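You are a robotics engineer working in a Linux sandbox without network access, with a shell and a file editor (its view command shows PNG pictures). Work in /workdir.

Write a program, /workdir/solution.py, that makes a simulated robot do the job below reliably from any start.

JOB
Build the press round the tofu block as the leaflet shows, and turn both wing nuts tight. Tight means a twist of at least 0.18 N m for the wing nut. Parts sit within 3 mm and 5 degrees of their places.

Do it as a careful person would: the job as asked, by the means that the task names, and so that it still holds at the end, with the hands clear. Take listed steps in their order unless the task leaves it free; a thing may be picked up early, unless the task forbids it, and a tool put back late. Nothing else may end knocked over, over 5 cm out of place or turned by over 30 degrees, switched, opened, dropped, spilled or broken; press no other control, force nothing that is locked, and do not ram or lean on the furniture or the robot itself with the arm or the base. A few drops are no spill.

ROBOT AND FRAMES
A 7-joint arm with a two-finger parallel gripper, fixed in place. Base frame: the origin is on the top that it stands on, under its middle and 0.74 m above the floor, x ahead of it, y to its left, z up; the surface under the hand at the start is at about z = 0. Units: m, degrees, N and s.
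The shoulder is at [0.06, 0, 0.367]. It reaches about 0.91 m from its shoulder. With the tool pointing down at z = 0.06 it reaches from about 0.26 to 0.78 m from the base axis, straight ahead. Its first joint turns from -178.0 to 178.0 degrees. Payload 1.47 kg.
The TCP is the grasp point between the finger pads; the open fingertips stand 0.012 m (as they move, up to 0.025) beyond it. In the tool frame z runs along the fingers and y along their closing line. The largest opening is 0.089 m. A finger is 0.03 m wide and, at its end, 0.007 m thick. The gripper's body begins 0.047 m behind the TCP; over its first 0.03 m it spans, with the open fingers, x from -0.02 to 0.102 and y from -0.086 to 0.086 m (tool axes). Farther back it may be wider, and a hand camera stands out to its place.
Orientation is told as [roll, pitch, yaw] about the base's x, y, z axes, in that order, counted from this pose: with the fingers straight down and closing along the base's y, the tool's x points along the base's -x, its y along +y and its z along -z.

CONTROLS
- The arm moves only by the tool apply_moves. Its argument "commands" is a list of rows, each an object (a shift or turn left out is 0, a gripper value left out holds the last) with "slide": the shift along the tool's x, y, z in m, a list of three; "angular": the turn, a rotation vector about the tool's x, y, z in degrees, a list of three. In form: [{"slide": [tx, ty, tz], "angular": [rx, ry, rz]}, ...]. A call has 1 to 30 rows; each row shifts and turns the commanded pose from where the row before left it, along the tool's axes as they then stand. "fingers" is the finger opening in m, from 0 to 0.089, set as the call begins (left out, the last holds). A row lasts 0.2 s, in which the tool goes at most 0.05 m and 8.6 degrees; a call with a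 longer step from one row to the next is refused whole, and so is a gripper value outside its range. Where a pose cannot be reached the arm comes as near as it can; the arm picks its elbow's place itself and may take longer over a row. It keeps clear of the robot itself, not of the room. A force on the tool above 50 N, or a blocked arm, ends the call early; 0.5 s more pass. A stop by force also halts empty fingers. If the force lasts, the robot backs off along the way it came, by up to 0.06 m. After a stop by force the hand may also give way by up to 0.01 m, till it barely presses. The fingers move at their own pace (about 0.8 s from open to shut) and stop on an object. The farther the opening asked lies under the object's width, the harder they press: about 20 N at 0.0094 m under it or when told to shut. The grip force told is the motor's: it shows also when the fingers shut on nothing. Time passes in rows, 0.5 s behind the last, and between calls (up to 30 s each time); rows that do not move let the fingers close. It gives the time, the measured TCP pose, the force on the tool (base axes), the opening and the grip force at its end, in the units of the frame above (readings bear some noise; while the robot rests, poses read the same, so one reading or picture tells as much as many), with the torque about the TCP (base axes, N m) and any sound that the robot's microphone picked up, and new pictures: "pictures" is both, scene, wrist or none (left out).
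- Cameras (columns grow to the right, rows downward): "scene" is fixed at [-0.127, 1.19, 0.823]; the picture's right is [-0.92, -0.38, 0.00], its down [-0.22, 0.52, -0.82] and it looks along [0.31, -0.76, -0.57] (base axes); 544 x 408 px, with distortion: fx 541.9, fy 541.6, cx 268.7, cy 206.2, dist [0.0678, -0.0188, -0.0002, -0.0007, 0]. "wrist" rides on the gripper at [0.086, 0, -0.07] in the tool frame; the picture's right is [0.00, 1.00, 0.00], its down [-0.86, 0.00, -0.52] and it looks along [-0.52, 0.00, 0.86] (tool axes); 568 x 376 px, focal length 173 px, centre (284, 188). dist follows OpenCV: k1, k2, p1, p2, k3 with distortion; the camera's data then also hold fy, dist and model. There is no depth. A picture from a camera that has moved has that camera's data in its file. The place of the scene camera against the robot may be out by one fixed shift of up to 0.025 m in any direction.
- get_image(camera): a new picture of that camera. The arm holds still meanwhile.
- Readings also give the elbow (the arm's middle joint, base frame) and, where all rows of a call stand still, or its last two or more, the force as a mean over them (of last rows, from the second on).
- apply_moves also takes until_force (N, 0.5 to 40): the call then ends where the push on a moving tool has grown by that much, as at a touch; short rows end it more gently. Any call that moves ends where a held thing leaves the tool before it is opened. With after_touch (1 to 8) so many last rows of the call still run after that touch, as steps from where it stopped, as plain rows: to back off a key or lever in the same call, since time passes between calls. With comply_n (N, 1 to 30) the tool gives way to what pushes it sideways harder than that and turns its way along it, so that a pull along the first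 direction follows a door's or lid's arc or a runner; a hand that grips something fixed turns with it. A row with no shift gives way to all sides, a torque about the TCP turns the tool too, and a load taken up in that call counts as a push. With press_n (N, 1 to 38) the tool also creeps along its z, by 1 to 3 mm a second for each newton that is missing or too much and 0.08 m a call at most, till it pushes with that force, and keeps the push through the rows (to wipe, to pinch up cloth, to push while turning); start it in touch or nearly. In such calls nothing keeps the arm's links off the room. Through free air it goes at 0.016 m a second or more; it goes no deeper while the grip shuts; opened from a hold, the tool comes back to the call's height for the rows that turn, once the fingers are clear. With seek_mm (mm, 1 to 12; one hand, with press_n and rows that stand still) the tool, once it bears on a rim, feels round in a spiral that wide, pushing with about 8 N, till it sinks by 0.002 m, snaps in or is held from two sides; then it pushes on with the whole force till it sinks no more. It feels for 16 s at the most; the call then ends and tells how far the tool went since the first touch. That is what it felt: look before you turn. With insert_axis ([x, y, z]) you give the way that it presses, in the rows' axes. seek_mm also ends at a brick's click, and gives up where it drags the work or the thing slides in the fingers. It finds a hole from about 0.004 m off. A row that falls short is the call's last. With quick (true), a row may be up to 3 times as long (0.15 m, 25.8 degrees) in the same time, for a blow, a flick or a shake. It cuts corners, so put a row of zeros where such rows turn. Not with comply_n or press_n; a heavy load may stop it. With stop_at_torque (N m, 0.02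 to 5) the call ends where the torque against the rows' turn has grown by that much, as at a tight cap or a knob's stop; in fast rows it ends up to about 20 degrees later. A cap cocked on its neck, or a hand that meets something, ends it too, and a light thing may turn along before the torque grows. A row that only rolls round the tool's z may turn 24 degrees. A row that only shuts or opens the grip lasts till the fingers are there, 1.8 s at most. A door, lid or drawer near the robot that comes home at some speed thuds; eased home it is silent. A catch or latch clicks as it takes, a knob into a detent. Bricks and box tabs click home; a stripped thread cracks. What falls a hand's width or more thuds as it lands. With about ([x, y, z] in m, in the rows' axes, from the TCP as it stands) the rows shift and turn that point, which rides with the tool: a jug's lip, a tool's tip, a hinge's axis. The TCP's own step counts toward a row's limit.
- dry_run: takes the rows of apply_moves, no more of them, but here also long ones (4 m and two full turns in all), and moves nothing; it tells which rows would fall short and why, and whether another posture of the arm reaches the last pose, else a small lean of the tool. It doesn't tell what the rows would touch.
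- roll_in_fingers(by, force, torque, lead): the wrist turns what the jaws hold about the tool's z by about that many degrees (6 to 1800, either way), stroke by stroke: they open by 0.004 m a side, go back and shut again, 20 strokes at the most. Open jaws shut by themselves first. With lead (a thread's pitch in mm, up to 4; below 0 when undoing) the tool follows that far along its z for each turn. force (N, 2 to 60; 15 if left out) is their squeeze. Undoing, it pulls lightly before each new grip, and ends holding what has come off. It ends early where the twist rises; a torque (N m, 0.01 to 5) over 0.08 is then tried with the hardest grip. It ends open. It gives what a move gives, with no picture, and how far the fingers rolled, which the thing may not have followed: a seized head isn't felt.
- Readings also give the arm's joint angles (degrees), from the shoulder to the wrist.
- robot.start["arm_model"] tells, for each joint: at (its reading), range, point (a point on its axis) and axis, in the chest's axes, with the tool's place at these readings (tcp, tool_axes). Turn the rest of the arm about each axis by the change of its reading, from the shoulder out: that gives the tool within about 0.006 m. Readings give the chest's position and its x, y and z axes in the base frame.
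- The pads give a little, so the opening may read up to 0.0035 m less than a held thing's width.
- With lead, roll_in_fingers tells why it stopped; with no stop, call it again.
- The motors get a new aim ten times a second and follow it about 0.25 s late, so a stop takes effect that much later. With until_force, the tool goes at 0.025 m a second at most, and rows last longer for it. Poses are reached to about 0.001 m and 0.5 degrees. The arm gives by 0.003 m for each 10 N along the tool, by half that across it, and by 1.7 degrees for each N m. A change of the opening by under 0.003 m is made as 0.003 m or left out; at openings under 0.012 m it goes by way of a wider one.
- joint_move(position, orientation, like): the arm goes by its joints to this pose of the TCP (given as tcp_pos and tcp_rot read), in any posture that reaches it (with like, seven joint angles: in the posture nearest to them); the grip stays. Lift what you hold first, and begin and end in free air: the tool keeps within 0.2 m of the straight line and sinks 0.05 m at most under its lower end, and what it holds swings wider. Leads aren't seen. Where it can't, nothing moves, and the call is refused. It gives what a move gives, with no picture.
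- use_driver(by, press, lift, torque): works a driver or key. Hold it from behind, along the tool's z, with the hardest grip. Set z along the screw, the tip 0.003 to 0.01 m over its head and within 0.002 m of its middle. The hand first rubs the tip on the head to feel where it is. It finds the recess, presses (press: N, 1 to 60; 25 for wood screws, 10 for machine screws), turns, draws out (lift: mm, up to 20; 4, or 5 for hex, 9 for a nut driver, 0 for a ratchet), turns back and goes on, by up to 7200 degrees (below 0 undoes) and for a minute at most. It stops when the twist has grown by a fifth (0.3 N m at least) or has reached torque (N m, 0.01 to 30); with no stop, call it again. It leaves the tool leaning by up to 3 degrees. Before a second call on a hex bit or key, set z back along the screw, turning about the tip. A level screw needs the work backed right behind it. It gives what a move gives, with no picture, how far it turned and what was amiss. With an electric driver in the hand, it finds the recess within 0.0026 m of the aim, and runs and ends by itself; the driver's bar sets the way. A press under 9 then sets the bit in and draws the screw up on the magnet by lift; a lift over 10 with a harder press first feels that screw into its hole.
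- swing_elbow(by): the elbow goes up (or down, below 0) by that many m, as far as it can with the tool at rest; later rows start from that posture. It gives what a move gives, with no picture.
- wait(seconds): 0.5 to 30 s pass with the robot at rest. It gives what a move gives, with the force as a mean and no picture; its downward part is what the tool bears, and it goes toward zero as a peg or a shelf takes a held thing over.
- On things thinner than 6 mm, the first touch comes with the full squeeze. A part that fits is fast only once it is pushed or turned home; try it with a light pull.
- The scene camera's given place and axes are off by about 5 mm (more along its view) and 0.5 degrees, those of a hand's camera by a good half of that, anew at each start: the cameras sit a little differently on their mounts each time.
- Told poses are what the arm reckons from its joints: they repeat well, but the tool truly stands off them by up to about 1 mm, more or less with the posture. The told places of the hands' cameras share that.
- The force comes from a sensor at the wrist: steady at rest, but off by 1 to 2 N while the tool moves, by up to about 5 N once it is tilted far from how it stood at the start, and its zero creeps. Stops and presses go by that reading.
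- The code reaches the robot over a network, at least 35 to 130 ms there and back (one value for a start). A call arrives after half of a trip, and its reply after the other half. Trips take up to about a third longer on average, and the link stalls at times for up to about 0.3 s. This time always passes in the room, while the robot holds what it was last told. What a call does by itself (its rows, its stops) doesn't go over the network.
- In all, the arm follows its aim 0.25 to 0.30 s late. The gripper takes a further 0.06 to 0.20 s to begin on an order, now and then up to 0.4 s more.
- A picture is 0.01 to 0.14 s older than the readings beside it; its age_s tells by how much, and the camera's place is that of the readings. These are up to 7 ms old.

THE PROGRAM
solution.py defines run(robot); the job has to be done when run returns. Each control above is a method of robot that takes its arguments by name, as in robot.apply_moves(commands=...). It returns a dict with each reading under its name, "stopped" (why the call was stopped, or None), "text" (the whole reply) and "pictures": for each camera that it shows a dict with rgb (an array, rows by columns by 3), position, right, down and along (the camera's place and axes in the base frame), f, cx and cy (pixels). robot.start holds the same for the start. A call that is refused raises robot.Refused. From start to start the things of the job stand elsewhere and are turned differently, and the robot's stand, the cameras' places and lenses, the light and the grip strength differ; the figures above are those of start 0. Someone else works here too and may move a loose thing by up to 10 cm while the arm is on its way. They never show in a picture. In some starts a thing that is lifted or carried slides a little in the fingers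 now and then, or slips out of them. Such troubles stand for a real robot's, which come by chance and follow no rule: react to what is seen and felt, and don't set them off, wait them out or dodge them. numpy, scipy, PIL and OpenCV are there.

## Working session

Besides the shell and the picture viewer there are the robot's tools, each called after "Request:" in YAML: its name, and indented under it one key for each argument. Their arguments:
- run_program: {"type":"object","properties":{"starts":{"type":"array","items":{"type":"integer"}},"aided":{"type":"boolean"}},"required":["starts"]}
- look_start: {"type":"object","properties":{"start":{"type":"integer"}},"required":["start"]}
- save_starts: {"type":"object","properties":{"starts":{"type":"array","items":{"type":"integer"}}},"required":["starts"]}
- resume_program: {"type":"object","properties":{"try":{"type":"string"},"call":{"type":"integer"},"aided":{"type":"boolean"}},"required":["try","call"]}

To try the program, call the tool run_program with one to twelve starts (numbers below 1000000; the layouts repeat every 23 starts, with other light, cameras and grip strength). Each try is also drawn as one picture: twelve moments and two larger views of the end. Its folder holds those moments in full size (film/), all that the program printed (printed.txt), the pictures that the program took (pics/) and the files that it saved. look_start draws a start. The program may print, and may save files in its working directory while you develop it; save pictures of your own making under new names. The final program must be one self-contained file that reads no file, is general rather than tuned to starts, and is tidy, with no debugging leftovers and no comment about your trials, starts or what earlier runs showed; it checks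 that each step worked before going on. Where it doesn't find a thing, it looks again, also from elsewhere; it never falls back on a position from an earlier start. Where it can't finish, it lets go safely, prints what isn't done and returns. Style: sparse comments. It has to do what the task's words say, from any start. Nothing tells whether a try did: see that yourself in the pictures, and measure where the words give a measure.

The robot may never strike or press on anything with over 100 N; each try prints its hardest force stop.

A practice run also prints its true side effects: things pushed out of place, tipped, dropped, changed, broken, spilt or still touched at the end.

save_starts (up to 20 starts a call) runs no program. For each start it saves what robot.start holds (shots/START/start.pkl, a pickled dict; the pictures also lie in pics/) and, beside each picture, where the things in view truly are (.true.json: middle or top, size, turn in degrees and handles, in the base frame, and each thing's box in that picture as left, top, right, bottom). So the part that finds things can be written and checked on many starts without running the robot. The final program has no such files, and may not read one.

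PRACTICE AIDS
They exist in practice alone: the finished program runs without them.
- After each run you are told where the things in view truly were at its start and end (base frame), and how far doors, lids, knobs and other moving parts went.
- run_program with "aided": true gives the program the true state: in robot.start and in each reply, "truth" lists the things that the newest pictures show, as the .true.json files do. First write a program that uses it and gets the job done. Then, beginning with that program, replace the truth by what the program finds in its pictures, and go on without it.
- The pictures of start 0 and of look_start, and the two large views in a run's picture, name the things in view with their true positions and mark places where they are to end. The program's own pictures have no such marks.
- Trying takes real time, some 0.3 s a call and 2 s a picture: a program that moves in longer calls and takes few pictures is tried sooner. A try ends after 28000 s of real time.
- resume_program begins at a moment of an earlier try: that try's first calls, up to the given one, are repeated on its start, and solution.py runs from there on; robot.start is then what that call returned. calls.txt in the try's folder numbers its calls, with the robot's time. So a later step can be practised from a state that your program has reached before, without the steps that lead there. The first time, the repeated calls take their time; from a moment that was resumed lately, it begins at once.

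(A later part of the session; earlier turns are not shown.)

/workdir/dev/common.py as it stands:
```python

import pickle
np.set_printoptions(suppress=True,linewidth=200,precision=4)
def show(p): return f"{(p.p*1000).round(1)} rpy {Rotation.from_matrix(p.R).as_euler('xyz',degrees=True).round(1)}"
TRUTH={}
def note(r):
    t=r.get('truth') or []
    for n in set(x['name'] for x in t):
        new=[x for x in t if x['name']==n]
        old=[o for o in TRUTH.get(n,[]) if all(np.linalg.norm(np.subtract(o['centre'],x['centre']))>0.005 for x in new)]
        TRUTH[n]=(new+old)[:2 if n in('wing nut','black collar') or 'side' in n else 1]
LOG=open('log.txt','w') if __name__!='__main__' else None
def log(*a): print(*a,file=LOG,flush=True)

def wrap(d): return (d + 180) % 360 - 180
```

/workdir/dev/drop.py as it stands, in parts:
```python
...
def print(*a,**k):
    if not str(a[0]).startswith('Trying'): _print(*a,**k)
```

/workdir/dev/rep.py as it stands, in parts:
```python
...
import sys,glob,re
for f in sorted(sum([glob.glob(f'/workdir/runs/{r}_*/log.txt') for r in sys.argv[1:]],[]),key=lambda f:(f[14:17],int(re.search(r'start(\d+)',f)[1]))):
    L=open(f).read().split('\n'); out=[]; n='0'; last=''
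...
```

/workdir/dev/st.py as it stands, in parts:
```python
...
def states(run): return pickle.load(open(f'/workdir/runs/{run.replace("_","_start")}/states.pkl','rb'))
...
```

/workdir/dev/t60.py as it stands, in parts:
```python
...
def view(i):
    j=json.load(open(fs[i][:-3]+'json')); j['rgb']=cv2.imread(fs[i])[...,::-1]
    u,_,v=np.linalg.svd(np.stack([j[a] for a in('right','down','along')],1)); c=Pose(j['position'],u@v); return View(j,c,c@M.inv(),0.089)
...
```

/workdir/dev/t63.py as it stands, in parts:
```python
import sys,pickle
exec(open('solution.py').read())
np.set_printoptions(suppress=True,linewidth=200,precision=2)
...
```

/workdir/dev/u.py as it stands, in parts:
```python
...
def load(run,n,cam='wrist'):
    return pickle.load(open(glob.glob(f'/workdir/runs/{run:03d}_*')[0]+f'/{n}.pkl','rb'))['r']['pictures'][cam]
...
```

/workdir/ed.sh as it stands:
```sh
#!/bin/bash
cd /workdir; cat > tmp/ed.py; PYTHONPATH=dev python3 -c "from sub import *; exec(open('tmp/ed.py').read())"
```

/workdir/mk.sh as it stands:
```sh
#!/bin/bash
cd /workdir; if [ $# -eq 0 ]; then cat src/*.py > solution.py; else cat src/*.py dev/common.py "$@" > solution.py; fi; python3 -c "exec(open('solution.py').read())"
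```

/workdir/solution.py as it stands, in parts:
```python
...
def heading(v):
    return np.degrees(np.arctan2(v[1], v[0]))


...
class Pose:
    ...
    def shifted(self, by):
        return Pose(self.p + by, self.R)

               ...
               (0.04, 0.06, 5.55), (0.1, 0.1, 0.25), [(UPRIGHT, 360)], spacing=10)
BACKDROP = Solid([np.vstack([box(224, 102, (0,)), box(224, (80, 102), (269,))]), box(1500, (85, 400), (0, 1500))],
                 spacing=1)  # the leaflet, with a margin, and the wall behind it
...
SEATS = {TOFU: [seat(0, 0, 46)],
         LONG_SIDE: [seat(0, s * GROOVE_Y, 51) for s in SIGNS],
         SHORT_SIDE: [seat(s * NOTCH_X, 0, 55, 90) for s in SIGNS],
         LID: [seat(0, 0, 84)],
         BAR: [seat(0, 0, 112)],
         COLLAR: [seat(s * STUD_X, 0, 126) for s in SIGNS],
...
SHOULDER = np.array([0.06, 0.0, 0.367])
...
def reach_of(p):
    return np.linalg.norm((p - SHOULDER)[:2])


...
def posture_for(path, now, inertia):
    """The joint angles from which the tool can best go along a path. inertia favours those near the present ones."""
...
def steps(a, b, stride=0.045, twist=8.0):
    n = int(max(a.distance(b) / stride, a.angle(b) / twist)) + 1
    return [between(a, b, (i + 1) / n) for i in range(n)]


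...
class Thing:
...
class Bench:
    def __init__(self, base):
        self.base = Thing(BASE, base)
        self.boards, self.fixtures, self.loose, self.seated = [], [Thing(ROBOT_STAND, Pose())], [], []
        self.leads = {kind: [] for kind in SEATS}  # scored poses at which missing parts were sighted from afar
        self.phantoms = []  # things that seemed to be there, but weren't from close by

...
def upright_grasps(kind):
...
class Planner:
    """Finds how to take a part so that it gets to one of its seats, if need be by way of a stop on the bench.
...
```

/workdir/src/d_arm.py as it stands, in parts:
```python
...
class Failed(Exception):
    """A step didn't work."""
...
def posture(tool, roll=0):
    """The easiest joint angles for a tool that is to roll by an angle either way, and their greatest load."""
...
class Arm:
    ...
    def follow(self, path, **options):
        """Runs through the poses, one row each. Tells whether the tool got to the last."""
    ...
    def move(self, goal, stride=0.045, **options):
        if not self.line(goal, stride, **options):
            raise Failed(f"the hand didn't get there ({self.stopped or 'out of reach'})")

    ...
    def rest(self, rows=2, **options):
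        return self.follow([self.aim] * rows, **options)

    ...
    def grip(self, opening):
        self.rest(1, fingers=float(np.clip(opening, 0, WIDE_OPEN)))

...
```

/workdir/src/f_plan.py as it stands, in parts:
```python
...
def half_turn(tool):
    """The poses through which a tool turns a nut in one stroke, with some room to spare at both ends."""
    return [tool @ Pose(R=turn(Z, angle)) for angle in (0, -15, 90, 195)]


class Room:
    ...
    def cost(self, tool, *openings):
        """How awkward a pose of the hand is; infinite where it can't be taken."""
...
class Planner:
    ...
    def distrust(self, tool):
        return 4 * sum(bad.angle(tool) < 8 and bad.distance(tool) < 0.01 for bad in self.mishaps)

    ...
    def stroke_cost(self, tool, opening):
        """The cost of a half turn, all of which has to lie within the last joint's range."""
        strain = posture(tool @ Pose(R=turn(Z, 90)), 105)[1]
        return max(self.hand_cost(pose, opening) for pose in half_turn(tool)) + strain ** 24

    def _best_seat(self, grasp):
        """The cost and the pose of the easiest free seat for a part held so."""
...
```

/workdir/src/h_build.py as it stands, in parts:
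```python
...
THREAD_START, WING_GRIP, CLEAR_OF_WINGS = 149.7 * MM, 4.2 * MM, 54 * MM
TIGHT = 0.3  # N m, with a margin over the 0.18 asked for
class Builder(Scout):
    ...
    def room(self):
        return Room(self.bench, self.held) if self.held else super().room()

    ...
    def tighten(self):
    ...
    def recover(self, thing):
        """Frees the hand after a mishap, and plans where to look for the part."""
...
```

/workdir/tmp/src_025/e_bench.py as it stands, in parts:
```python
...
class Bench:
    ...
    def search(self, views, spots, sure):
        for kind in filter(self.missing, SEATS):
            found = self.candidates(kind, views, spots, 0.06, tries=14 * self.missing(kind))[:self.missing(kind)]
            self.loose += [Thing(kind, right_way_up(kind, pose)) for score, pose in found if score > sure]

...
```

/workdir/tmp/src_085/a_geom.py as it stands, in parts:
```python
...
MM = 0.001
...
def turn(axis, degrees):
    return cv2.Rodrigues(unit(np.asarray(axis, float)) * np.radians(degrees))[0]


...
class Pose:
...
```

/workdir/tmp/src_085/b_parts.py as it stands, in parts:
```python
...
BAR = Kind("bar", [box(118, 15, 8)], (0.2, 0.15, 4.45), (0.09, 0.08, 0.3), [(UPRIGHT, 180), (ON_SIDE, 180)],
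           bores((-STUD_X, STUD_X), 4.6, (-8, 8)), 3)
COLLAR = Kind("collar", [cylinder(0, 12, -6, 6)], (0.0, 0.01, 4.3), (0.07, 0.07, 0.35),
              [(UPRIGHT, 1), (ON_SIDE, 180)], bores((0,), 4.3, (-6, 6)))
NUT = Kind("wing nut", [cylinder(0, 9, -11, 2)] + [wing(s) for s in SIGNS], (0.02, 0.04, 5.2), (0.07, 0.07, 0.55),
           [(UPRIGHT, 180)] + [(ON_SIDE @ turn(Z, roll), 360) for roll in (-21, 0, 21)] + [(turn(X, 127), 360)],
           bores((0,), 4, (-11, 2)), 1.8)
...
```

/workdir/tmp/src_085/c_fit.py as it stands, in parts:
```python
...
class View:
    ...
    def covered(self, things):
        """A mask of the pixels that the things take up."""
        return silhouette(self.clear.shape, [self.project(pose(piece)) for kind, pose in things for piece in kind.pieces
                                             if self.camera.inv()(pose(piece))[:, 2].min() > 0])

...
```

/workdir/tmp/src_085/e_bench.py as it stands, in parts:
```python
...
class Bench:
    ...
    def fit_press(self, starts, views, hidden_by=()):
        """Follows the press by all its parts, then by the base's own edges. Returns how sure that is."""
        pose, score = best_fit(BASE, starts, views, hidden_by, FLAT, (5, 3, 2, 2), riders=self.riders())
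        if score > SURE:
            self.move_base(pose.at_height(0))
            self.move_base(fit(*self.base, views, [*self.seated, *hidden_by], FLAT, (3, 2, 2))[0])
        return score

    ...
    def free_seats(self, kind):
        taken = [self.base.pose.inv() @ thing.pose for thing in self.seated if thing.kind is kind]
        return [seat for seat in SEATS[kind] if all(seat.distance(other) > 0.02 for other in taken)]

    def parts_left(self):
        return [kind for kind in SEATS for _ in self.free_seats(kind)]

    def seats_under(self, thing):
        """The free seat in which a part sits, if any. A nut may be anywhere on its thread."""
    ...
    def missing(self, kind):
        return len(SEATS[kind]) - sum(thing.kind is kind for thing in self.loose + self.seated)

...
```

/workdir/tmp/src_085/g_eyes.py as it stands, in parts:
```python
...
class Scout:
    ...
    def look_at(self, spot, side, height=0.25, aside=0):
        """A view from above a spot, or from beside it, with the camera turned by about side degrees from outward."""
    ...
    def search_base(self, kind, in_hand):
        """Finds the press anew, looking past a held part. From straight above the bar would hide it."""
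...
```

```bash
cd /workdir; cat src/c_fit.py | sed -n 1,150p; grep -n -A22 "^def press_sightings" src/c_gind.py
```

```text
# ---------------------------------------------------------------- pictures and edge fitting

def silhouette(shape, outlines):
    mask = np.zeros(shape, np.uint8)
    for outline in outlines:
        cv2.fillConvexPoly(mask, cv2.convexHull((np.clip(outline, -9999, 9999) * 8).astype(np.int32)), 1, shift=3)
    return mask


def steepest(image):
    return np.percentile(np.hypot(*np.gradient(image[:len(image) * 2 // 3].mean(2))), 98) + 1e-9


class View:
    """A wrist picture with the pose of the camera that took it."""

    def __init__(self, picture, camera, tool, opening):
        self.rgb, self.camera, self.tool, self.opening = picture["rgb"], camera, tool, opening
        self.focal, self.middle = picture["f"], np.array([picture["cx"], picture["cy"]]) - 0.5
        self.tone = cv2.GaussianBlur(self.rgb.astype(np.float32) + 25, (0, 0), 0.6)
        sharpness = steepest(np.log(self.tone)) / steepest(cv2.GaussianBlur(np.log(self.tone), (0, 0), 1.5))
        self.gain = np.clip((1.9 / sharpness) ** 2, 1, 1.8)  # Makes up for a soft lens.
        self.colours = np.log(self.tone) @ np.float32([[1, 0, 0], [-1, 1, 1], [0, -1, 0]])
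        hand = [self.project(tool(piece)) for piece in finger_pieces(opening) + [box(30, 50, (-80, -50))]]
        self.clear = 1 - cv2.dilate(silhouette(self.rgb.shape[:2], hand), np.ones((5, 5)))

    def project(self, points):
        local = (np.asarray(points) - self.camera.p) @ self.camera.R
        return self.middle + self.focal * local[..., :2] / np.maximum(local[..., 2:], 1e-4)

    def cast(self, points, z):
        """Where the lines of sight through the points meet a level."""
        eye = self.camera.p
        return eye + (points - eye) * (eye[2] - z) / np.maximum(eye[2] - points[:, 2:], 0.01)

    def on_table(self, pixels):
        return self.cast(self.camera(np.column_stack([(pixels - self.middle) / self.focal, np.ones(len(pixels))])), 0)

    def covered(self, things):
        """A mask of the pixels that the things take up."""
        return silhouette(self.clear.shape, [self.project(pose(piece)) for kind, pose in things for piece in kind.pieces
                                             if self.camera.inv()(pose(piece))[:, 2].min() > 0])

    def shows(self, pixels, border=3):
        size = np.array(self.clear.shape[::-1])
        inside = np.all((pixels >= border) & (pixels <= size - 1 - border), axis=-1)
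        at = np.clip(pixels, 0, size - 1).round().astype(int)
        return inside & (self.clear[at[..., 1], at[..., 0]] > 0)

    def sees(self, points, things):
        """Which of the points are in the picture and not hidden by the things."""
        seen = self.shows(self.project(points))
        for kind, pose in things:
            seen[seen] = ~kind.hides(pose.inv()(points[seen]), pose.inv()(self.camera.p))
        return seen


def sample(image, pixels):
    pixels = np.clip(pixels, -9, 9999).astype(np.float32)
    return cv2.remap(image, pixels[..., 0], pixels[..., 1], cv2.INTER_LINEAR, borderMode=cv2.BORDER_REPLICATE)


class Edges:
    """The edge points of a posed solid that a view shows, and the picture's edges next to them."""

    def __init__(self, view, solid, pose, others, reach):
        index = solid.edges_seen_from(pose.inv()(view.camera.p))
        points = pose(solid.points[index])
        keep = view.sees(points, others)
        self.view, self.index, self.points = view, index[keep], points[keep]
        self.pixels = view.project(self.points)
        run = view.project(self.points + solid.stretches[self.index] @ pose.R.T / 2) - self.pixels
        self.length = np.minimum(np.linalg.norm(run, axis=1), 1.5)
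        self.normals = unit(run)[:, ::-1] * [1, -1]
        self.offset = self.strength = np.zeros(len(run))
        if len(run):
            self._search(unit(run), solid.kind[self.index], reach)

    def _search(self, run, kind, reach):
        steps = np.arange(-2 * reach - 4, 2 * reach + 5) / 2
        line = self.pixels[:, None] + steps[:, None] * self.normals[:, None]
        tone = sum(sample(self.view.tone, line + k * run[:, None]) for k in (-1, 0, 1))
        tone /= np.sqrt(tone.mean(1, keepdims=True) * tone.min(1, keepdims=True))
        step = np.sqrt(((tone[:, 4:-2] - tone[:, 2:-4]) ** 2).mean(2))
        ridge = (tone[:, 3:-3] - (tone[:, 6:] + tone[:, :-6]) / 2).mean(2)
        response = np.where(kind[:, None] == STEP, step, np.maximum(ridge * kind[:, None], 0))
        before, at, after, steps = response[:, :-2], response[:, 1:-1], response[:, 2:], steps[4:-4]
        peaks = at * ((at >= before) & (at > after))
        best = np.arange(len(at)), (np.minimum(peaks, 0.08) * np.exp(-(steps / reach) ** 2)).argmax(1)
        bend = np.maximum(2 * at[best] - before[best] - after[best], 1e-9)
        self.offset = steps[best[1]] + np.clip((after[best] - before[best]) / bend / 4, -0.25, 0.25)
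        self.strength = np.clip((peaks[best] * self.view.gain - 0.012) / 0.04, 0, 1)

    def slopes(self):
        """How many pixels each point moves across its edge for a metre along each axis."""
        camera = self.view.camera
        local = (self.points - camera.p) @ camera.R
        back = -(self.normals * local[:, :2]).sum(1, keepdims=True) / local[:, 2:]
        return np.hstack([self.normals, back]) * self.view.focal / local[:, 2:] @ camera.R.T

    def agreement(self, within=0.8):
        return self.strength * np.exp(-(self.offset / within) ** 2)


def edges_of_group(view, solid, pose, riders, others, reach):
    group = [(solid, pose)] + [(kind, pose @ offset) for kind, offset in riders]
    return [Edges(view, *member, [*others, *group[:i], *group[i + 1:]], reach) for i, member in enumerate(group)]


def robust_step(jacobian, offsets, weights, stiffness, pull, scale):
    step = np.zeros(len(pull))
    for _ in range(4):
        w = weights / (1 + ((offsets - jacobian @ step) / scale) ** 2) ** 2
        step = np.linalg.solve(jacobian.T * w @ jacobian + stiffness, jacobian.T * w @ offsets - stiffness @ pull)
    return step


def nudged(pose, step):
    return Pose(pose.p + step[:3], cv2.Rodrigues(step[3:6])[0] @ pose.R)


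FREE = (20, 20, 20, 30, 30, 30)
FLAT = (20, 20, 0.1, 0.01, 0.01, 30)
TIPPED = (20, 20, 0.3, 8, 8, 30)
PROPPED = (20, 20, 6, 10, 10, 30)
SEATED = (5, 5, 1, 1.5, 1.5, 10)


def fit(solid, pose, views, others=(), slack=FREE, reaches=(6, 4, 3, 2, 2), axes=np.eye(3), riders=()):
    """Moves a solid, with the things that ride on it, onto the pictures' edges.

    slack is its freedom along and about the axes (mm, degrees).
    Returns the pose and the share of the edges that the pictures bear out."""
    frame = np.kron(np.eye(2), axes)
    stiffness = frame @ np.diag((np.array(slack) * np.repeat([MM, np.pi / 180], 3)) ** -2.0) @ frame.T
    moved, score = np.zeros(6), 0.0
    for reach in reaches if views else ():
        found = [edges for view in views for edges in edges_of_group(view, solid, pose, riders, others, reach)]
        points, slopes, offsets, length, strength, agreement = (
            np.concatenate(c) for c in zip(*[(e.points, e.slopes(), e.offset, e.length, e.strength, e.agreement())
                                             for e in found]))
        if len(points) < 12:
            return pose, 0.0
        step = robust_step(np.hstack([slopes, np.cross(points - pose.p, slopes)]), offsets, length * strength,
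                           stiffness, moved, reach / 2)
        pose, moved, score = nudged(pose, step), moved + step, agreement @ length / length.sum()
    return pose, score

51:def press_sightings(base, riders, views):
52-    """For each turn of the base, the shift that best lays its edges and its riders' on the pictures' edges."""
53-    shifts, yaws, scores = level_grid(0 * X, 0, 4 * MM, 30).reshape(-1, 1, 3), range(-30, 31, 3), 0
54-    for view in views:
55-        found = edges_of_group(view, BASE, base, riders, (), 1)
56-        points, normals = (np.vstack(column)[::4] for column in zip(*[(e.points, e.normals) for e in found]))
57-        slope = np.dstack(np.gradient(cv2.GaussianBlur(view.colours[..., 2], (0, 0), 1))[::-1])
58-        across = (dot(sample(slope, view.project((points - base.p) @ turn(Z, -yaw) + base.p + shifts)), normals)
59-                  for yaw in yaws)
60-        scores = scores + np.array([np.minimum(np.abs(values), 0.04).mean((1, 2)) for values in across])
61-    for yaw, row in zip(yaws, scores):
62-        yield row.max(), Pose(base.p + shifts[row.argmax(), 0], turn(Z, yaw) @ base.R)
63-
64-
65-def dark_spots(tone):
66-    ring = np.uint8(np.abs(np.hypot(*np.mgrid[-2:3, -2:3]) - 2) < 0.5)
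67-    return cv2.dilate(np.clip(cv2.erode(tone, ring) - tone, 0, 0.4), np.ones((3, 3)))
68-
69-
70-def sightings(kind, rests, views, spot, radius, ignored=()):
71-    """For each way a thing could rest near a spot, the place where its outline best encloses its colour."""
72-    sizes = np.sort(kind.high - kind.low)
73-    cell = np.clip(np.sqrt(sizes[1] * sizes[2]) / 20, 1.8 * MM, 8 * MM)
```

```bash
cd /workdir; python3 - <<'E'
import glob,re,numpy as np
for name in('search_base','track_base'):
    D=[]
    for f in glob.glob('/workdir/runs/0[5-8]*/log.txt'):
        for l in open(f):
            if '= '+name in l and 'TRUE' in l:
                if name=='track_base' and float(l.split()[2])<0.58: continue
                d=np.array(re.search(r'TRUE d \[(.*?)\]',l).group(1).split(),float); D.append(np.hypot(*d[:2]))
    print(name,len(D),np.percentile(D,[50,80,95,100]).round(1))
E
```

```text
search_base 47 [0.7 1.  1.4 1.9]
track_base 392 [0.6 1.  1.4 2.1]
```

```bash
cd /workdir; python3 - <<'E'
import glob,re,numpy as np
n=0
for f in sorted(glob.glob('/workdir/runs/0[2-8]*/log.txt')):
    last=None; n+=1
    for l in open(f):
        if ('= track_base' in l or '= search_base' in l) and 'TRUE' in l:
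            p=np.array(re.search(r'\[(.*?)\]',l).group(1).split(),float); d=np.array(re.search(r'TRUE d \[(.*?)\]',l).group(1).split(),float); t=(p-d)[:2]
            if last is not None and np.linalg.norm(t-last)>6: print(f[14:-8],(t-last).round(),cur.strip()[:40])
            last=t
        if '> mount_part' in l: cur=l
print(n)
E
```

```text
114
```

```bash
cd /workdir; ./ed.sh <<'E'
cut('f_plan','def half_turn(tool):','class Room:','')
cut('f_plan','''    def stroke_cost(self, tool, opening):''','''    @functools.cached_property
    def spots''','''    def _best_seat(self, grasp):
        """The cost and the pose of the easiest free seat for a part held so."""
        turns = range(0, 360, 15 if self.kind in (COLLAR, NUT) else 180)
        seats = self.bench.seats_under(self.thing) or self.bench.free_seats(self.kind)
        poses = [seat @ Pose(R=turn(Z, yaw)) for seat in seats for yaw in turns]
        tools = [self.bench.base.pose @ pose @ grasp.tool for pose in poses]
        costs = np.array([self.room.cost(tool, grasp.opening) for tool in tools])
        if self.kind is NUT:  # All of a half turn has to be clear, and within the range of the last joint.
            costs = np.max([np.roll(costs.reshape(len(seats), -1), i, 1) for i in range(-1, 14)], 0).ravel()
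            costs += [posture(tool @ Pose(R=turn(Z, 90)), 105)[1] ** 24 for tool in tools]
        costs += [self.distrust(tool) for tool in tools]
        return costs.min(), poses[costs.argmin()]

''')
sub('h_build','''def run(robot):''','''def half_turn(tool):
    """The poses through which a tool turns a nut in one stroke, with some room to spare at both ends."""
    return [tool @ Pose(R=turn(Z, angle)) for angle in (-15, 90, 195)]


def run(robot):''')
sub('e_bench','SURE = 0.3\n','SURE, BASE_SURE = 0.3, 0.58  # the scores from which a fit counts\n')
cut('g_eyes','    def search_base(','            guesses =','''    def search_base(self, load=()):
        """Finds the press anew, looking past what the hand holds. From straight above the bar would hide it."""
        bench, base, aside = self.bench, self.bench.base.pose, 0.15 * any(kind is BAR for kind, _ in load)
        for sides in (-80, 80), (-30, 30, 120):
            views = [self.look_at(base.p, side, 0.28, aside) for side in sides]
''')
sub('g_eyes','view.covered([(kind, view.tool @ in_hand)])','view.covered([(kind, view.tool @ pose) for kind, pose in load])')
sub('g_eyes','''        """Checks the loose parts near a spot, and looks there for those that are missing."""
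        bench, views = self.bench, [self.look_at(spot, side - 160), self.look_at(spot, side)]
''','''        """Checks the press and the loose parts near a spot, and looks there for those that are missing."""
        bench, views = self.bench, [self.look_at(spot, side - 160), self.look_at(spot, side)]
        near_press = np.linalg.norm((bench.base.pose.p - spot)[:2]) < 0.16
        if near_press and bench.fit_press([bench.base.pose], views) < BASE_SURE:
            self.search_base()
''')
sub('g_eyes','''            if kind is bench.parts_left()[0] and np.linalg.norm((bench.base.pose.p - spot)[:2]) < 0.16:''','''            if near_press and kind is bench.parts_left()[0]:''')
sub('h_build','least=0.58','least=BASE_SURE')
sub('h_build','self.search_base(self.held.kind, self.in_hand)','self.search_base([(self.held.kind, self.in_hand)])')
sub('h_build','0.02, fingers=grasp.opening)','0.02, fingers=grasp.opening, until_force=10)')
sub('h_build','''            arm.move(start, 0.01)
''','''            arm.move(start, 5 * MM, until_force=10)
''')
cut('h_build','    def tighten(self):','    def recover(','''    def tighten(self):
        """Turns on in small steps from where a stroke has ended early. Tells whether the nut has come tight."""
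        arm = self.arm
        if not arm.stopped:
            arm.grip(CLEAR_OF_WINGS)
            raise Failed("the wrist can't turn the wing nut from this side")
        for _ in range(22):
            if not arm.follow([arm.aim @ Pose(R=turn(Z, 2))]):
                break
            twist = arm.torque[2]
            arm.rest(1)
            if min(twist, arm.torque[2]) > TIGHT:
                return True
        return False

''')
E
./mk.sh; python3 - <<'E'
import glob,re
n=0;odd=0;ns=0
for f in sorted(glob.glob('/workdir/runs/0[4-8]*/log.txt')):
    L=open(f).read().split('\n')
    for i,l in enumerate(L):
        if '> tighten' in l:
            n+=1
            if 'stopped' not in L[i-1]: ns+=1; print(f[14:-8],'nostop',L[i-1].strip()[:170])
            ind=len(l)-len(l.lstrip()); j=i+1
            while L[j].startswith(' '*(ind+3)):
                if 'stopped' in L[j] or 'left' in L[j]: odd+=1; print(f[14:-8],L[j].strip()[:200])
                j+=1
            if j-i>30: print(f[14:-8],'long',(j-i)//2)
print(n,ns,odd)
E
```

```text
28 0 0
```

```bash
cd /workdir; cat > dev/t64.py <<'E'
import sys,pickle,glob,re
exec(open('solution.py').read())
np.set_printoptions(suppress=True,linewidth=200,precision=2)
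def bench_of(d):
    L=lambda ts:[Thing(globals()[k.replace("LEAFLET","BACKDROP")],Pose(*p)) for k,p in ts]; b=Bench(Pose(*d['base']))
    b.boards,b.fixtures,b.loose,b.seated=L(d['boards']),L(d['fixtures']),L(d['loose']),L(d['seated']); return b
by={}
for f in sorted(glob.glob('runs/0[3-8]*/states.pkl')):
    S=pickle.load(open(f,'rb'))
    if S: by[int(re.search(r'start(\d+)',f).group(1))%23]=list(S.values())[-1]
for s in sorted(by):
  out=[]
  for k in 0,1:
    b=bench_of(by[s]); b.seated=[Thing(kind,b.base.pose@x) for kind in SEATS for x in SEATS[kind] if kind is not NUT]+[Thing(NUT,b.base.pose@SEATS[NUT][1-k])]
    nut=Thing(NUT,Pose([0.4,-0.6,0.01])); b.loose=[nut]; pl=Planner(b,nut); g=upright_grasps(NUT)[0]
    c,seat=pl.best_seat(g); tool=b.base.pose@seat@g.tool
    above=tool.shifted(0.04*Z); st=[above]+half_turn(tool)
    j=posture_for([above]+[t for a,bb in zip(st,st[1:]) for t in steps(a,bb,0.06,50)],np.array([0,-20,0,150,0,40,0.]),0.1)
    out.append(f'r {reach_of(tool.p):.3f} c {c:.2f} side {round((heading(tool.x)-heading(tool.p-SHOULDER))%360)} {j.round().astype(int)}')
  print(s,len([t for t in b.fixtures if t.kind is BACKDROP]),' | '.join(out))
E
python3 dev/t64.py | sed 's/  */ /g'
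```

```text
0 1 r 0.205 c 2.18 side 152 [ -39 -18 53 151 -158 -41 0] | r 0.344 c 0.66 side 92 [ 8 -17 48 152 19 41 -106]
1 1 r 0.306 c 1.30 side 108 [ 25 -19 1 160 1 40 -108] | r 0.433 c 0.25 side 99 [ 19 5 31 135 -4 41 -96]
2 1 r 0.393 c 0.33 side 97 [ 42 -4 -50 143 -5 39 -94] | r 0.535 c 0.24 side 96 [-10 23 22 111 -11 48 -88]
3 1 r 0.320 c 1.01 side 88 [ 38 -17 6 157 3 39 -90] | r 0.482 c 0.24 side 102 [ 19 17 43 124 -16 45 -90]
4 1 r 0.450 c 0.24 side 85 [ 16 8 22 131 -4 42 -82] | r 0.356 c 0.54 side 90 [ 15 -13 48 150 16 40 -102]
5 1 r 0.458 c 0.25 side 88 [-66 9 22 129 -5 42 -84] | r 0.341 c 0.70 side 96 [-108 -16 42 153 17 40 -108]
6 1 r 0.424 c 0.25 side 95 [ -5 4 42 137 -4 41 -92] | r 0.351 c 0.59 side 98 [ 15 -16 51 151 19 41 -112]
7 1 r 0.420 c 0.26 side 78 [-89 3 41 138 -3 40 -76] | r 0.303 c 1.38 side 98 [-24 -20 1 160 1 40 -98]
8 1 r 0.342 c 0.69 side 102 [ -8 -16 42 153 16 40 -114] | r 0.478 c 0.24 side 97 [ 12 16 41 125 -15 44 -86]
9 1 r 0.285 c 2.06 side 178 [ 99 9 -57 134 -169 -42 -10] | r 0.467 c 0.26 side 91 [ 24 12 35 127 -10 43 -84]
10 1 r 0.234 c 1.99 side 163 [ -49 -27 73 148 -143 -47 -28] | r 0.414 c 0.27 side 87 [-20 2 46 139 -2 40 -86]
11 1 r 0.341 c 0.70 side 94 [ -7 -16 41 153 16 40 -106] | r 0.462 c 0.26 side 87 [ 31 10 25 129 -6 42 -82]
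12 1 r 0.338 c 0.73 side 92 [ 1 -17 45 153 19 41 -106] | r 0.493 c 0.27 side 90 [ 22 19 41 121 -17 46 -78]
13 1 r 0.343 c 0.68 side 102 [ -12 -18 50 152 21 41 -118] | r 0.478 c 0.24 side 97 [ 20 15 37 125 -13 44 -88]
14 1 r 0.297 c 1.58 side 114 [ -17 -21 0 161 0 40 -114] | r 0.410 c 0.27 side 88 [-78 27 89 137 -37 48 -60]
15 1 r 0.365 c 0.47 side 74 [-118 -14 59 148 19 41 -88] | r 0.495 c 0.25 side 84 [-63 16 23 121 -9 45 -78]
16 1 r 0.306 c 1.31 side 68 [ 39 -19 0 160 0 40 -68] | r 0.452 c 0.25 side 93 [ 40 8 19 131 -4 42 -90]
17 1 r 0.289 c 1.92 side 74 [ 32 -23 0 163 0 41 -74] | r 0.424 c 0.27 side 81 [ 15 4 40 137 -4 41 -78]
18 1 r 0.339 c 0.72 side 105 [ -9 -17 43 153 17 41 -118] | r 0.469 c 0.26 side 84 [ 19 13 35 127 -11 43 -76]
19 1 r 0.308 c 1.26 side 118 [ 1 -19 1 159 0 40 -118] | r 0.490 c 0.26 side 92 [-28 18 41 122 -17 46 -80]
20 1 r 0.353 c 0.57 side 82 [-17 -15 51 151 18 41 -96] | r 0.497 c 0.27 side 94 [ 13 19 40 120 -17 46 -82]
21 1 r 0.430 c 0.25 side 81 [ -4 5 37 135 -5 41 -78] | r 0.302 c 1.40 side 58 [ 56 -20 1 160 1 40 -58]
22 1 r 0.357 c 0.53 side 79 [-51 -13 48 150 15 40 -90] | r 0.509 c 0.27 side 92 [-12 19 26 118 -11 46 -84]
```

```bash
cd /workdir; ./mk.sh dev/trace.py
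```

```text
(no output)
```

Request:
run_program:
  starts: [137,138,147,148,161]
  aided: true

```text
start 137: the program ran to its end; ended at 2752 s after 1049 calls; force stops 0; side effects: none; picture: runs/087_start137/film.png
truly, at the start (base frame, m): tofu press base middle [0.486, 0.042, 0.07], turned -136.0 degrees; tofu block middle [0.274, -0.019, 0.028], turned 29.0 degrees; long mould side middle [0.614, 0.334, 0.041], turned -135.0 degrees; short mould side middle [0.72, 0.228, 0.037], turned -135.0 degrees; black collar middle [0.402, -0.086, 0.016], turned -46.0 degrees; long mould side middle [0.667, 0.281, 0.041], turned -135.0 degrees; short mould side middle [0.773, 0.174, 0.037], turned -135.0 degrees; black collar middle [0.289, -0.138, 0.016], turned -138.0 degrees; press lid middle [0.197, -0.124, 0.03], turned -110.0 degrees; press bar middle [0.317, -0.276, 0.018], turned -166.0 degrees; wing nut middle [0.247, -0.191, 0.019], turned 100.0 degrees; tofu press leaflet middle [0.679, -0.159, 0.133], turned -136.0 degrees; teal board middle [0.253, -0.158, 0.005], turned -138.0 degrees
truly, at the end (base frame, m): tofu press base middle [0.481, 0.041, 0.07], turned -135.0 degrees; long mould side middle [0.456, 0.067, 0.051], turned -135.0 degrees; short mould side middle [0.518, 0.078, 0.055], turned 135.0 degrees; black collar middle [0.551, 0.111, 0.126], turned 156.0 degrees; long mould side middle [0.507, 0.016, 0.051], turned -135.0 degrees; short mould side middle [0.445, 0.004, 0.055], turned 135.0 degrees; black collar middle [0.413, -0.029, 0.126], turned 68.0 degrees; press lid middle [0.483, 0.041, 0.084], turned -135.0 degrees; press bar middle [0.482, 0.041, 0.112], turned 45.0 degrees; wing nut middle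 [0.413, -0.028, 0.143], turned -158.0 degrees; wing nut middle [0.55, 0.111, 0.143], turned 36.0 degrees; teal board middle [0.253, -0.158, 0.005], turned -138.0 degrees; tofu press leaflet middle [0.679, -0.159, 0.133], turned -136.0 degrees
Trying again: the fingers didn't get down to the lid.
Trying again: the arm stopped on its way (the held thing left the tool; the commanded pose is now the measured one).
Trying again: the wing nut isn't in the fingers.
Trying again: the wing nut isn't where it was.
Trying again: the wing nut can't be gripped where it lies.
Trying again: the wing nut can't be gripped where it lies.
The press is built and both wing nuts are tight.
cpu 774 pics 278 clock 2751.8

start 138: the program ran to its end; ended at 1407 s after 676 calls; force stops 0; side effects: none; picture: runs/087_start138/film.png
truly, at the start (base frame, m): tofu press base middle [0.254, 0.185, 0.07], turned 84.0 degrees; tofu block middle [0.218, -0.055, 0.028], turned -90.0 degrees; long mould side middle [0.192, 0.482, 0.041], turned -87.0 degrees; short mould side middle [0.342, 0.49, 0.037], turned -87.0 degrees; black collar middle [0.384, -0.044, 0.016], turned 7.0 degrees; long mould side middle [0.267, 0.486, 0.041], turned -87.0 degrees; short mould side middle [0.417, 0.493, 0.037], turned -87.0 degrees; black collar middle [0.277, -0.143, 0.016], turned -113.0 degrees; press lid middle [0.218, -0.2, 0.03], turned -90.0 degrees; press bar middle [0.484, -0.184, 0.015], turned 96.0 degrees; wing nut middle [0.278, -0.285, 0.019], turned -115.0 degrees; wing nut middle [0.303, -0.21, 0.019], turned 61.0 degrees; teal board middle [0.313, -0.13, 0.005], turned -90.0 degrees; tofu press leaflet middle [0.592, 0.196, 0.133], turned -90.0 degrees
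truly, at the end (base frame, m): tofu press base middle [0.253, 0.185, 0.07], turned 84.0 degrees; long mould side middle [0.217, 0.189, 0.051], turned -96.0 degrees; short mould side middle [0.259, 0.237, 0.055], turned 174.0 degrees; black collar middle [0.263, 0.283, 0.126], turned -56.0 degrees; long mould side middle [0.289, 0.181, 0.051], turned -96.0 degrees; short mould side middle [0.248, 0.133, 0.055], turned -6.0 degrees; black collar middle [0.242, 0.088, 0.126], turned 1.0 degrees; press lid middle [0.252, 0.185, 0.084], turned 84.0 degrees; press bar middle [0.253, 0.186, 0.112], turned -96.0 degrees; wing nut middle [0.242, 0.088, 0.143], turned 126.0 degrees; wing nut middle [0.263, 0.283, 0.143], turned 76.0 degrees; teal board middle [0.313, -0.13, 0.005], turned -90.0 degrees; tofu press leaflet middle [0.592, 0.196, 0.133], turned -90.0 degrees
The press is built and both wing nuts are tight.
cpu 176 pics 127 clock 1406.8

start 147: the program ran to its end; ended at 1572 s after 735 calls; force stops 0; side effects: none; picture: runs/087_start147/film.png
truly, at the start (base frame, m): tofu press base middle [0.283, 0.301, 0.07], turned -106.0 degrees; tofu block middle [0.227, 0.089, 0.028], turned 175.0 degrees; long mould side middle [0.199, 0.601, 0.041], turned -90.0 degrees; short mould side middle [0.349, 0.601, 0.037], turned -90.0 degrees; black collar middle [0.367, 0.104, 0.016], turned 176.0 degrees; long mould side middle [0.274, 0.601, 0.041], turned -90.0 degrees; short mould side middle [0.424, 0.601, 0.037], turned -90.0 degrees; black collar middle [0.268, -0.064, 0.016], turned 9.0 degrees; press lid middle [0.21, -0.121, 0.03], turned -87.0 degrees; press bar middle [0.435, -0.058, 0.018], turned 132.0 degrees; wing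 nut middle [0.314, -0.087, 0.021], turned -87.0 degrees; wing nut middle [0.411, -0.201, 0.019], turned 103.0 degrees; green board middle [0.314, 0.621, 0.011], turned -90.0 degrees; tofu press leaflet middle [0.595, 0.31, 0.133], turned -92.0 degrees
truly, at the end (base frame, m): tofu press base middle [0.284, 0.3, 0.07], turned -106.0 degrees; long mould side middle [0.25, 0.31, 0.051], turned -106.0 degrees; short mould side middle [0.299, 0.35, 0.055], turned 164.0 degrees; black collar middle [0.311, 0.394, 0.126], turned 86.0 degrees; long mould side middle [0.319, 0.29, 0.051], turned -106.0 degrees; short mould side middle [0.271, 0.25, 0.055], turned -16.0 degrees; black collar middle [0.258, 0.207, 0.126], turned -38.0 degrees; press lid middle [0.285, 0.3, 0.084], turned 74.0 degrees; press bar middle [0.284, 0.3, 0.112], turned -106.0 degrees; wing nut middle [0.311, 0.394, 0.143], turned -97.0 degrees; wing nut middle [0.257, 0.206, 0.143], turned 71.0 degrees; teal board middle [0.302, -0.047, 0.005], turned -87.0 degrees; tofu press leaflet middle [0.595, 0.31, 0.133], turned -92.0 degrees
Trying again: the arm stopped on its way (the held thing left the tool; the commanded pose is now the measured one).
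Trying again: the long side isn't in the fingers.
solution.py:2065: UserWarning: Gimbal lock detected. Setting third angle to zero since it is not possible to uniquely determine all angles.
  if not short: log(ind+'>',name,*[_fmt(x) for x in a],f'call {_LAST["n"]}')
Trying again: the arm stopped on its way (the held thing left the tool; the commanded pose is now the measured one).
Trying again: the arm stopped on its way (the held thing left the tool; the commanded pose is now the measured one).
The press is built and both wing nuts are tight.
cpu 217 pics 125 clock 1571.3

start 148: the program ran to its end; ended at 1198 s after 596 calls; force stops 0; side effects: none; picture: runs/087_start148/film.png
truly, at the start (base frame, m): tofu press base middle [0.337, 0.166, 0.07], turned -172.0 degrees; tofu block middle [0.236, -0.048, 0.028], turned 123.0 degrees; long mould side middle [0.198, 0.52, 0.041], turned -90.0 degrees; short mould side middle [0.348, 0.52, 0.037], turned -90.0 degrees; black collar middle [0.319, 0.02, 0.016], turned 110.0 degrees; long mould side middle [0.273, 0.52, 0.041], turned -90.0 degrees; short mould side middle [0.423, 0.52, 0.037], turned -90.0 degrees; black collar middle [0.492, -0.077, 0.006], turned -91.0 degrees; press lid middle [0.215, -0.252, 0.03], turned -16.0 degrees; press bar middle [0.384, -0.172, 0.018], turned 78.0 degrees; wing nut middle [0.27, -0.183, 0.019], turned -150.0 degrees; wing nut middle [0.453, -0.198, 0.019], turned 6.0 degrees; green board middle [0.313, 0.54, 0.011], turned -90.0 degrees
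truly, at the end (base frame, m): tofu press base middle [0.336, 0.165, 0.07], turned -172.0 degrees; long mould side middle [0.341, 0.129, 0.051], turned -172.0 degrees; short mould side middle [0.388, 0.172, 0.055], turned -82.0 degrees; black collar middle [0.24, 0.152, 0.126], turned -124.0 degrees; long mould side middle [0.331, 0.201, 0.051], turned -172.0 degrees; short mould side middle [0.284, 0.158, 0.055], turned 98.0 degrees; black collar middle [0.432, 0.178, 0.126], turned 19.0 degrees; press lid middle [0.336, 0.164, 0.084], turned 8.0 degrees; press bar middle [0.336, 0.164, 0.112], turned -172.0 degrees; wing nut middle [0.433, 0.178, 0.143], turned -119.0 degrees; wing nut middle [0.239, 0.151, 0.143], turned -25.0 degrees; teal board middle [0.299, -0.125, 0.005], turned -94.0 degrees; tofu press leaflet middle [0.596, 0.216, 0.133], turned -92.0 degrees; green board middle [0.313, 0.54, 0.011], turned -90.0 degrees
The press is built and both wing nuts are tight.
cpu 114 pics 97 clock 1198.3

start 161: the program ran to its end; ended at 1283 s after 624 calls; force stops 0; side effects: none; picture: runs/087_start161/film.png
truly, at the start (base frame, m): tofu press base middle [0.254, 0.185, 0.07], turned 84.0 degrees; tofu block middle [0.218, -0.055, 0.028], turned -90.0 degrees; long mould side middle [0.192, 0.482, 0.041], turned -87.0 degrees; short mould side middle [0.342, 0.49, 0.037], turned -87.0 degrees; black collar middle [0.384, -0.044, 0.016], turned 7.0 degrees; long mould side middle [0.267, 0.486, 0.041], turned -87.0 degrees; short mould side middle [0.417, 0.493, 0.037], turned -87.0 degrees; black collar middle [0.277, -0.143, 0.016], turned -113.0 degrees; press lid middle [0.218, -0.2, 0.03], turned -90.0 degrees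; press bar middle [0.484, -0.184, 0.015], turned 96.0 degrees; wing nut middle [0.278, -0.285, 0.019], turned -115.0 degrees; wing nut middle [0.303, -0.21, 0.019], turned 61.0 degrees; tofu press leaflet middle [0.592, 0.196, 0.133], turned -90.0 degrees; teal board middle [0.313, -0.13, 0.005], turned -90.0 degrees
truly, at the end (base frame, m): tofu press base middle [0.252, 0.188, 0.07], turned 83.0 degrees; long mould side middle [0.216, 0.193, 0.051], turned 83.0 degrees; short mould side middle [0.259, 0.24, 0.055], turned 173.0 degrees; black collar middle [0.265, 0.286, 0.126], turned -61.0 degrees; long mould side middle [0.288, 0.184, 0.051], turned -97.0 degrees; short mould side middle [0.246, 0.137, 0.055], turned -7.0 degrees; black collar middle [0.24, 0.091, 0.126], turned -24.0 degrees; press lid middle [0.253, 0.189, 0.084], turned 83.0 degrees; press bar middle [0.252, 0.188, 0.112], turned -97.0 degrees; wing nut middle [0.239, 0.091, 0.143], turned -62.0 degrees; wing nut middle [0.264, 0.285, 0.143], turned 82.0 degrees; teal board middle [0.313, -0.13, 0.005], turned -90.0 degrees; tofu press leaflet middle [0.592, 0.196, 0.133], turned -90.0 degrees
The press is built and both wing nuts are tight.
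cpu 145 pics 111 clock 1283.0
```

```bash
cd /workdir; ./mk.sh; cat > dev/forces.py <<'E'
import glob,re,sys,numpy as np
for f in sorted(glob.glob(f'/workdir/runs/{sys.argv[1]}*/log.txt')):
    cur=''
    for l in open(f):
        if l.lstrip().startswith('>'): cur=' '.join(l.split()[1:4])
        m=re.search(r' m (\d+) .* F \[(.*?)\]',l)
        if m:
            F=np.array(m.group(2).split(','),float)
            if np.linalg.norm(F)>float(sys.argv[2]): print(f[14:-8],m.group(1),cur,F,re.search(r'\{.*\}',l).group(0))
E
python3 dev/forces.py 087 11; grep -n -E "^ *!" runs/087_start137/log.txt | cut -c1-150; grep -E "> (mount_part|attempt)" runs/087_start137/log.txt | sed 's/  */ /g' | cut -c1-120
```

```text
087_start137 272 insert [ 98. [-1.5 -8.2  7.3] {'press_n': 6, 'seek_mm': 4}
087_start137 414 take wing nut [-1.1  4.4 14.4] {'fingers': 0.0278}
087_start138 225 insert [-52. 0. [-4.3  9.7  7.5] {'press_n': 6, 'seek_mm': 4}
087_start148 216 insert [ 0. [-0.5 -0.3 11.2] {'until_force': 3.5}
276:  ! reach_for Failed("the fingers didn't get down to the lid")
277: ! attempt Failed("the fingers didn't get down to the lid")
542:   ! travel Failed('the arm stopped on its way (the held thing left the tool; the commanded pose is now the measured one)')
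543:  ! line_up Failed('the arm stopped on its way (the held thing left the tool; the commanded pose is now the measured one)')
544: ! attempt Failed('the arm stopped on its way (the held thing left the tool; the commanded pose is now the measured one)')
1117:   ! inspect_grip Lost("the wing nut isn't in the fingers")
1118:  ! take Lost("the wing nut isn't in the fingers")
1119: ! attempt Lost("the wing nut isn't in the fingers")
1307:   ! recognise Lost("the wing nut isn't where it was")
1308:  ! approach Lost("the wing nut isn't where it was")
1309: ! attempt Lost("the wing nut isn't where it was")
1454:  ! approach Lost("the wing nut can't be gripped where it lies")
1455: ! attempt Lost("the wing nut can't be gripped where it lies")
1472:  ! approach Lost("the wing nut can't be gripped where it lies")
1473: ! attempt Lost("the wing nut can't be gripped where it lies")
> mount_part tofu call 39
 > attempt tofu [274.2 -18.6 28.5] rpy [-1.4 -0.4 29.4] call 39
> mount_part long side call 72
 > attempt long side [667.4 280.6 41.1] rpy [ 0. 0. -135.] call 72
> mount_part long side call 98
 > attempt long side [614.3 333.6 41. ] rpy [ -0. -0. -134.9] call 98
> mount_part short side call 122
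 > attempt short side [720.4 227.5 37. ] rpy [ 0. -0. -134.8] call 122
> mount_part short side call 149
 > attempt short side [773.6 174.3 37. ] rpy [ 0. -0. -135.] call 149
> mount_part lid call 173
 > attempt lid [ 196.6 -124. 29.9] rpy [ 0. 0. 70.1] call 173
 > attempt lid [ 196.9 -124.3 30.8] rpy [ 0.9 0.5 70.4] call 190
> mount_part bar call 222
 > attempt bar [ 317.1 -275.9 18. ] rpy [-0. 0. 14.1] call 222
> mount_part collar call 247
 > attempt collar [402.7 -85.8 16. ] rpy [-0. 0. 2.4] call 247
> mount_part collar call 278
 > attempt collar [ 289.2 -138.9 16. ] rpy [-0. -0. -3.4] call 278
> mount_part wing nut call 312
 > attempt wing nut [ 246.6 -188.4 19. ] rpy [89. 4.7 99.4] call 312
 > attempt wing nut [ 333.6 -234.1 21. ] rpy [ -0. 0. 135.] call 338
 > attempt wing nut [ 138.5 -286.7 9.1] rpy [ 89.7 19.1 -130.9] call 389
 > attempt wing nut [ 126.6 -304.9 9. ] rpy [ 88.7 4.3 -105.7] call 406
 > attempt wing nut [ 257.2 -310.1 21. ] rpy [ 0. -0. -75.] call 426
> mount_part wing nut call 556
 > attempt wing nut [ 563.4 -132.5 9. ] rpy [ 95.5 19.2 -48.7] call 701
 > attempt wing nut [356.4 -69.2 21.5] rpy [-176.9 -2.2 68.7] call 806
 > attempt wing nut [847.6 62.2 16.8] rpy [134.4 25.2 177.3] call 882
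 > attempt wing nut [866.2 62.2 9.4] rpy [115.6 -9.8 6.7] call 888
 > attempt wing nut [ 567.5 -126.7 11.3] rpy [ 2.7 -1. 159.8] call 893
 > attempt wing nut [ 407.1 -158.9 21. ] rpy [ 0. 0. -165.] call 917
```

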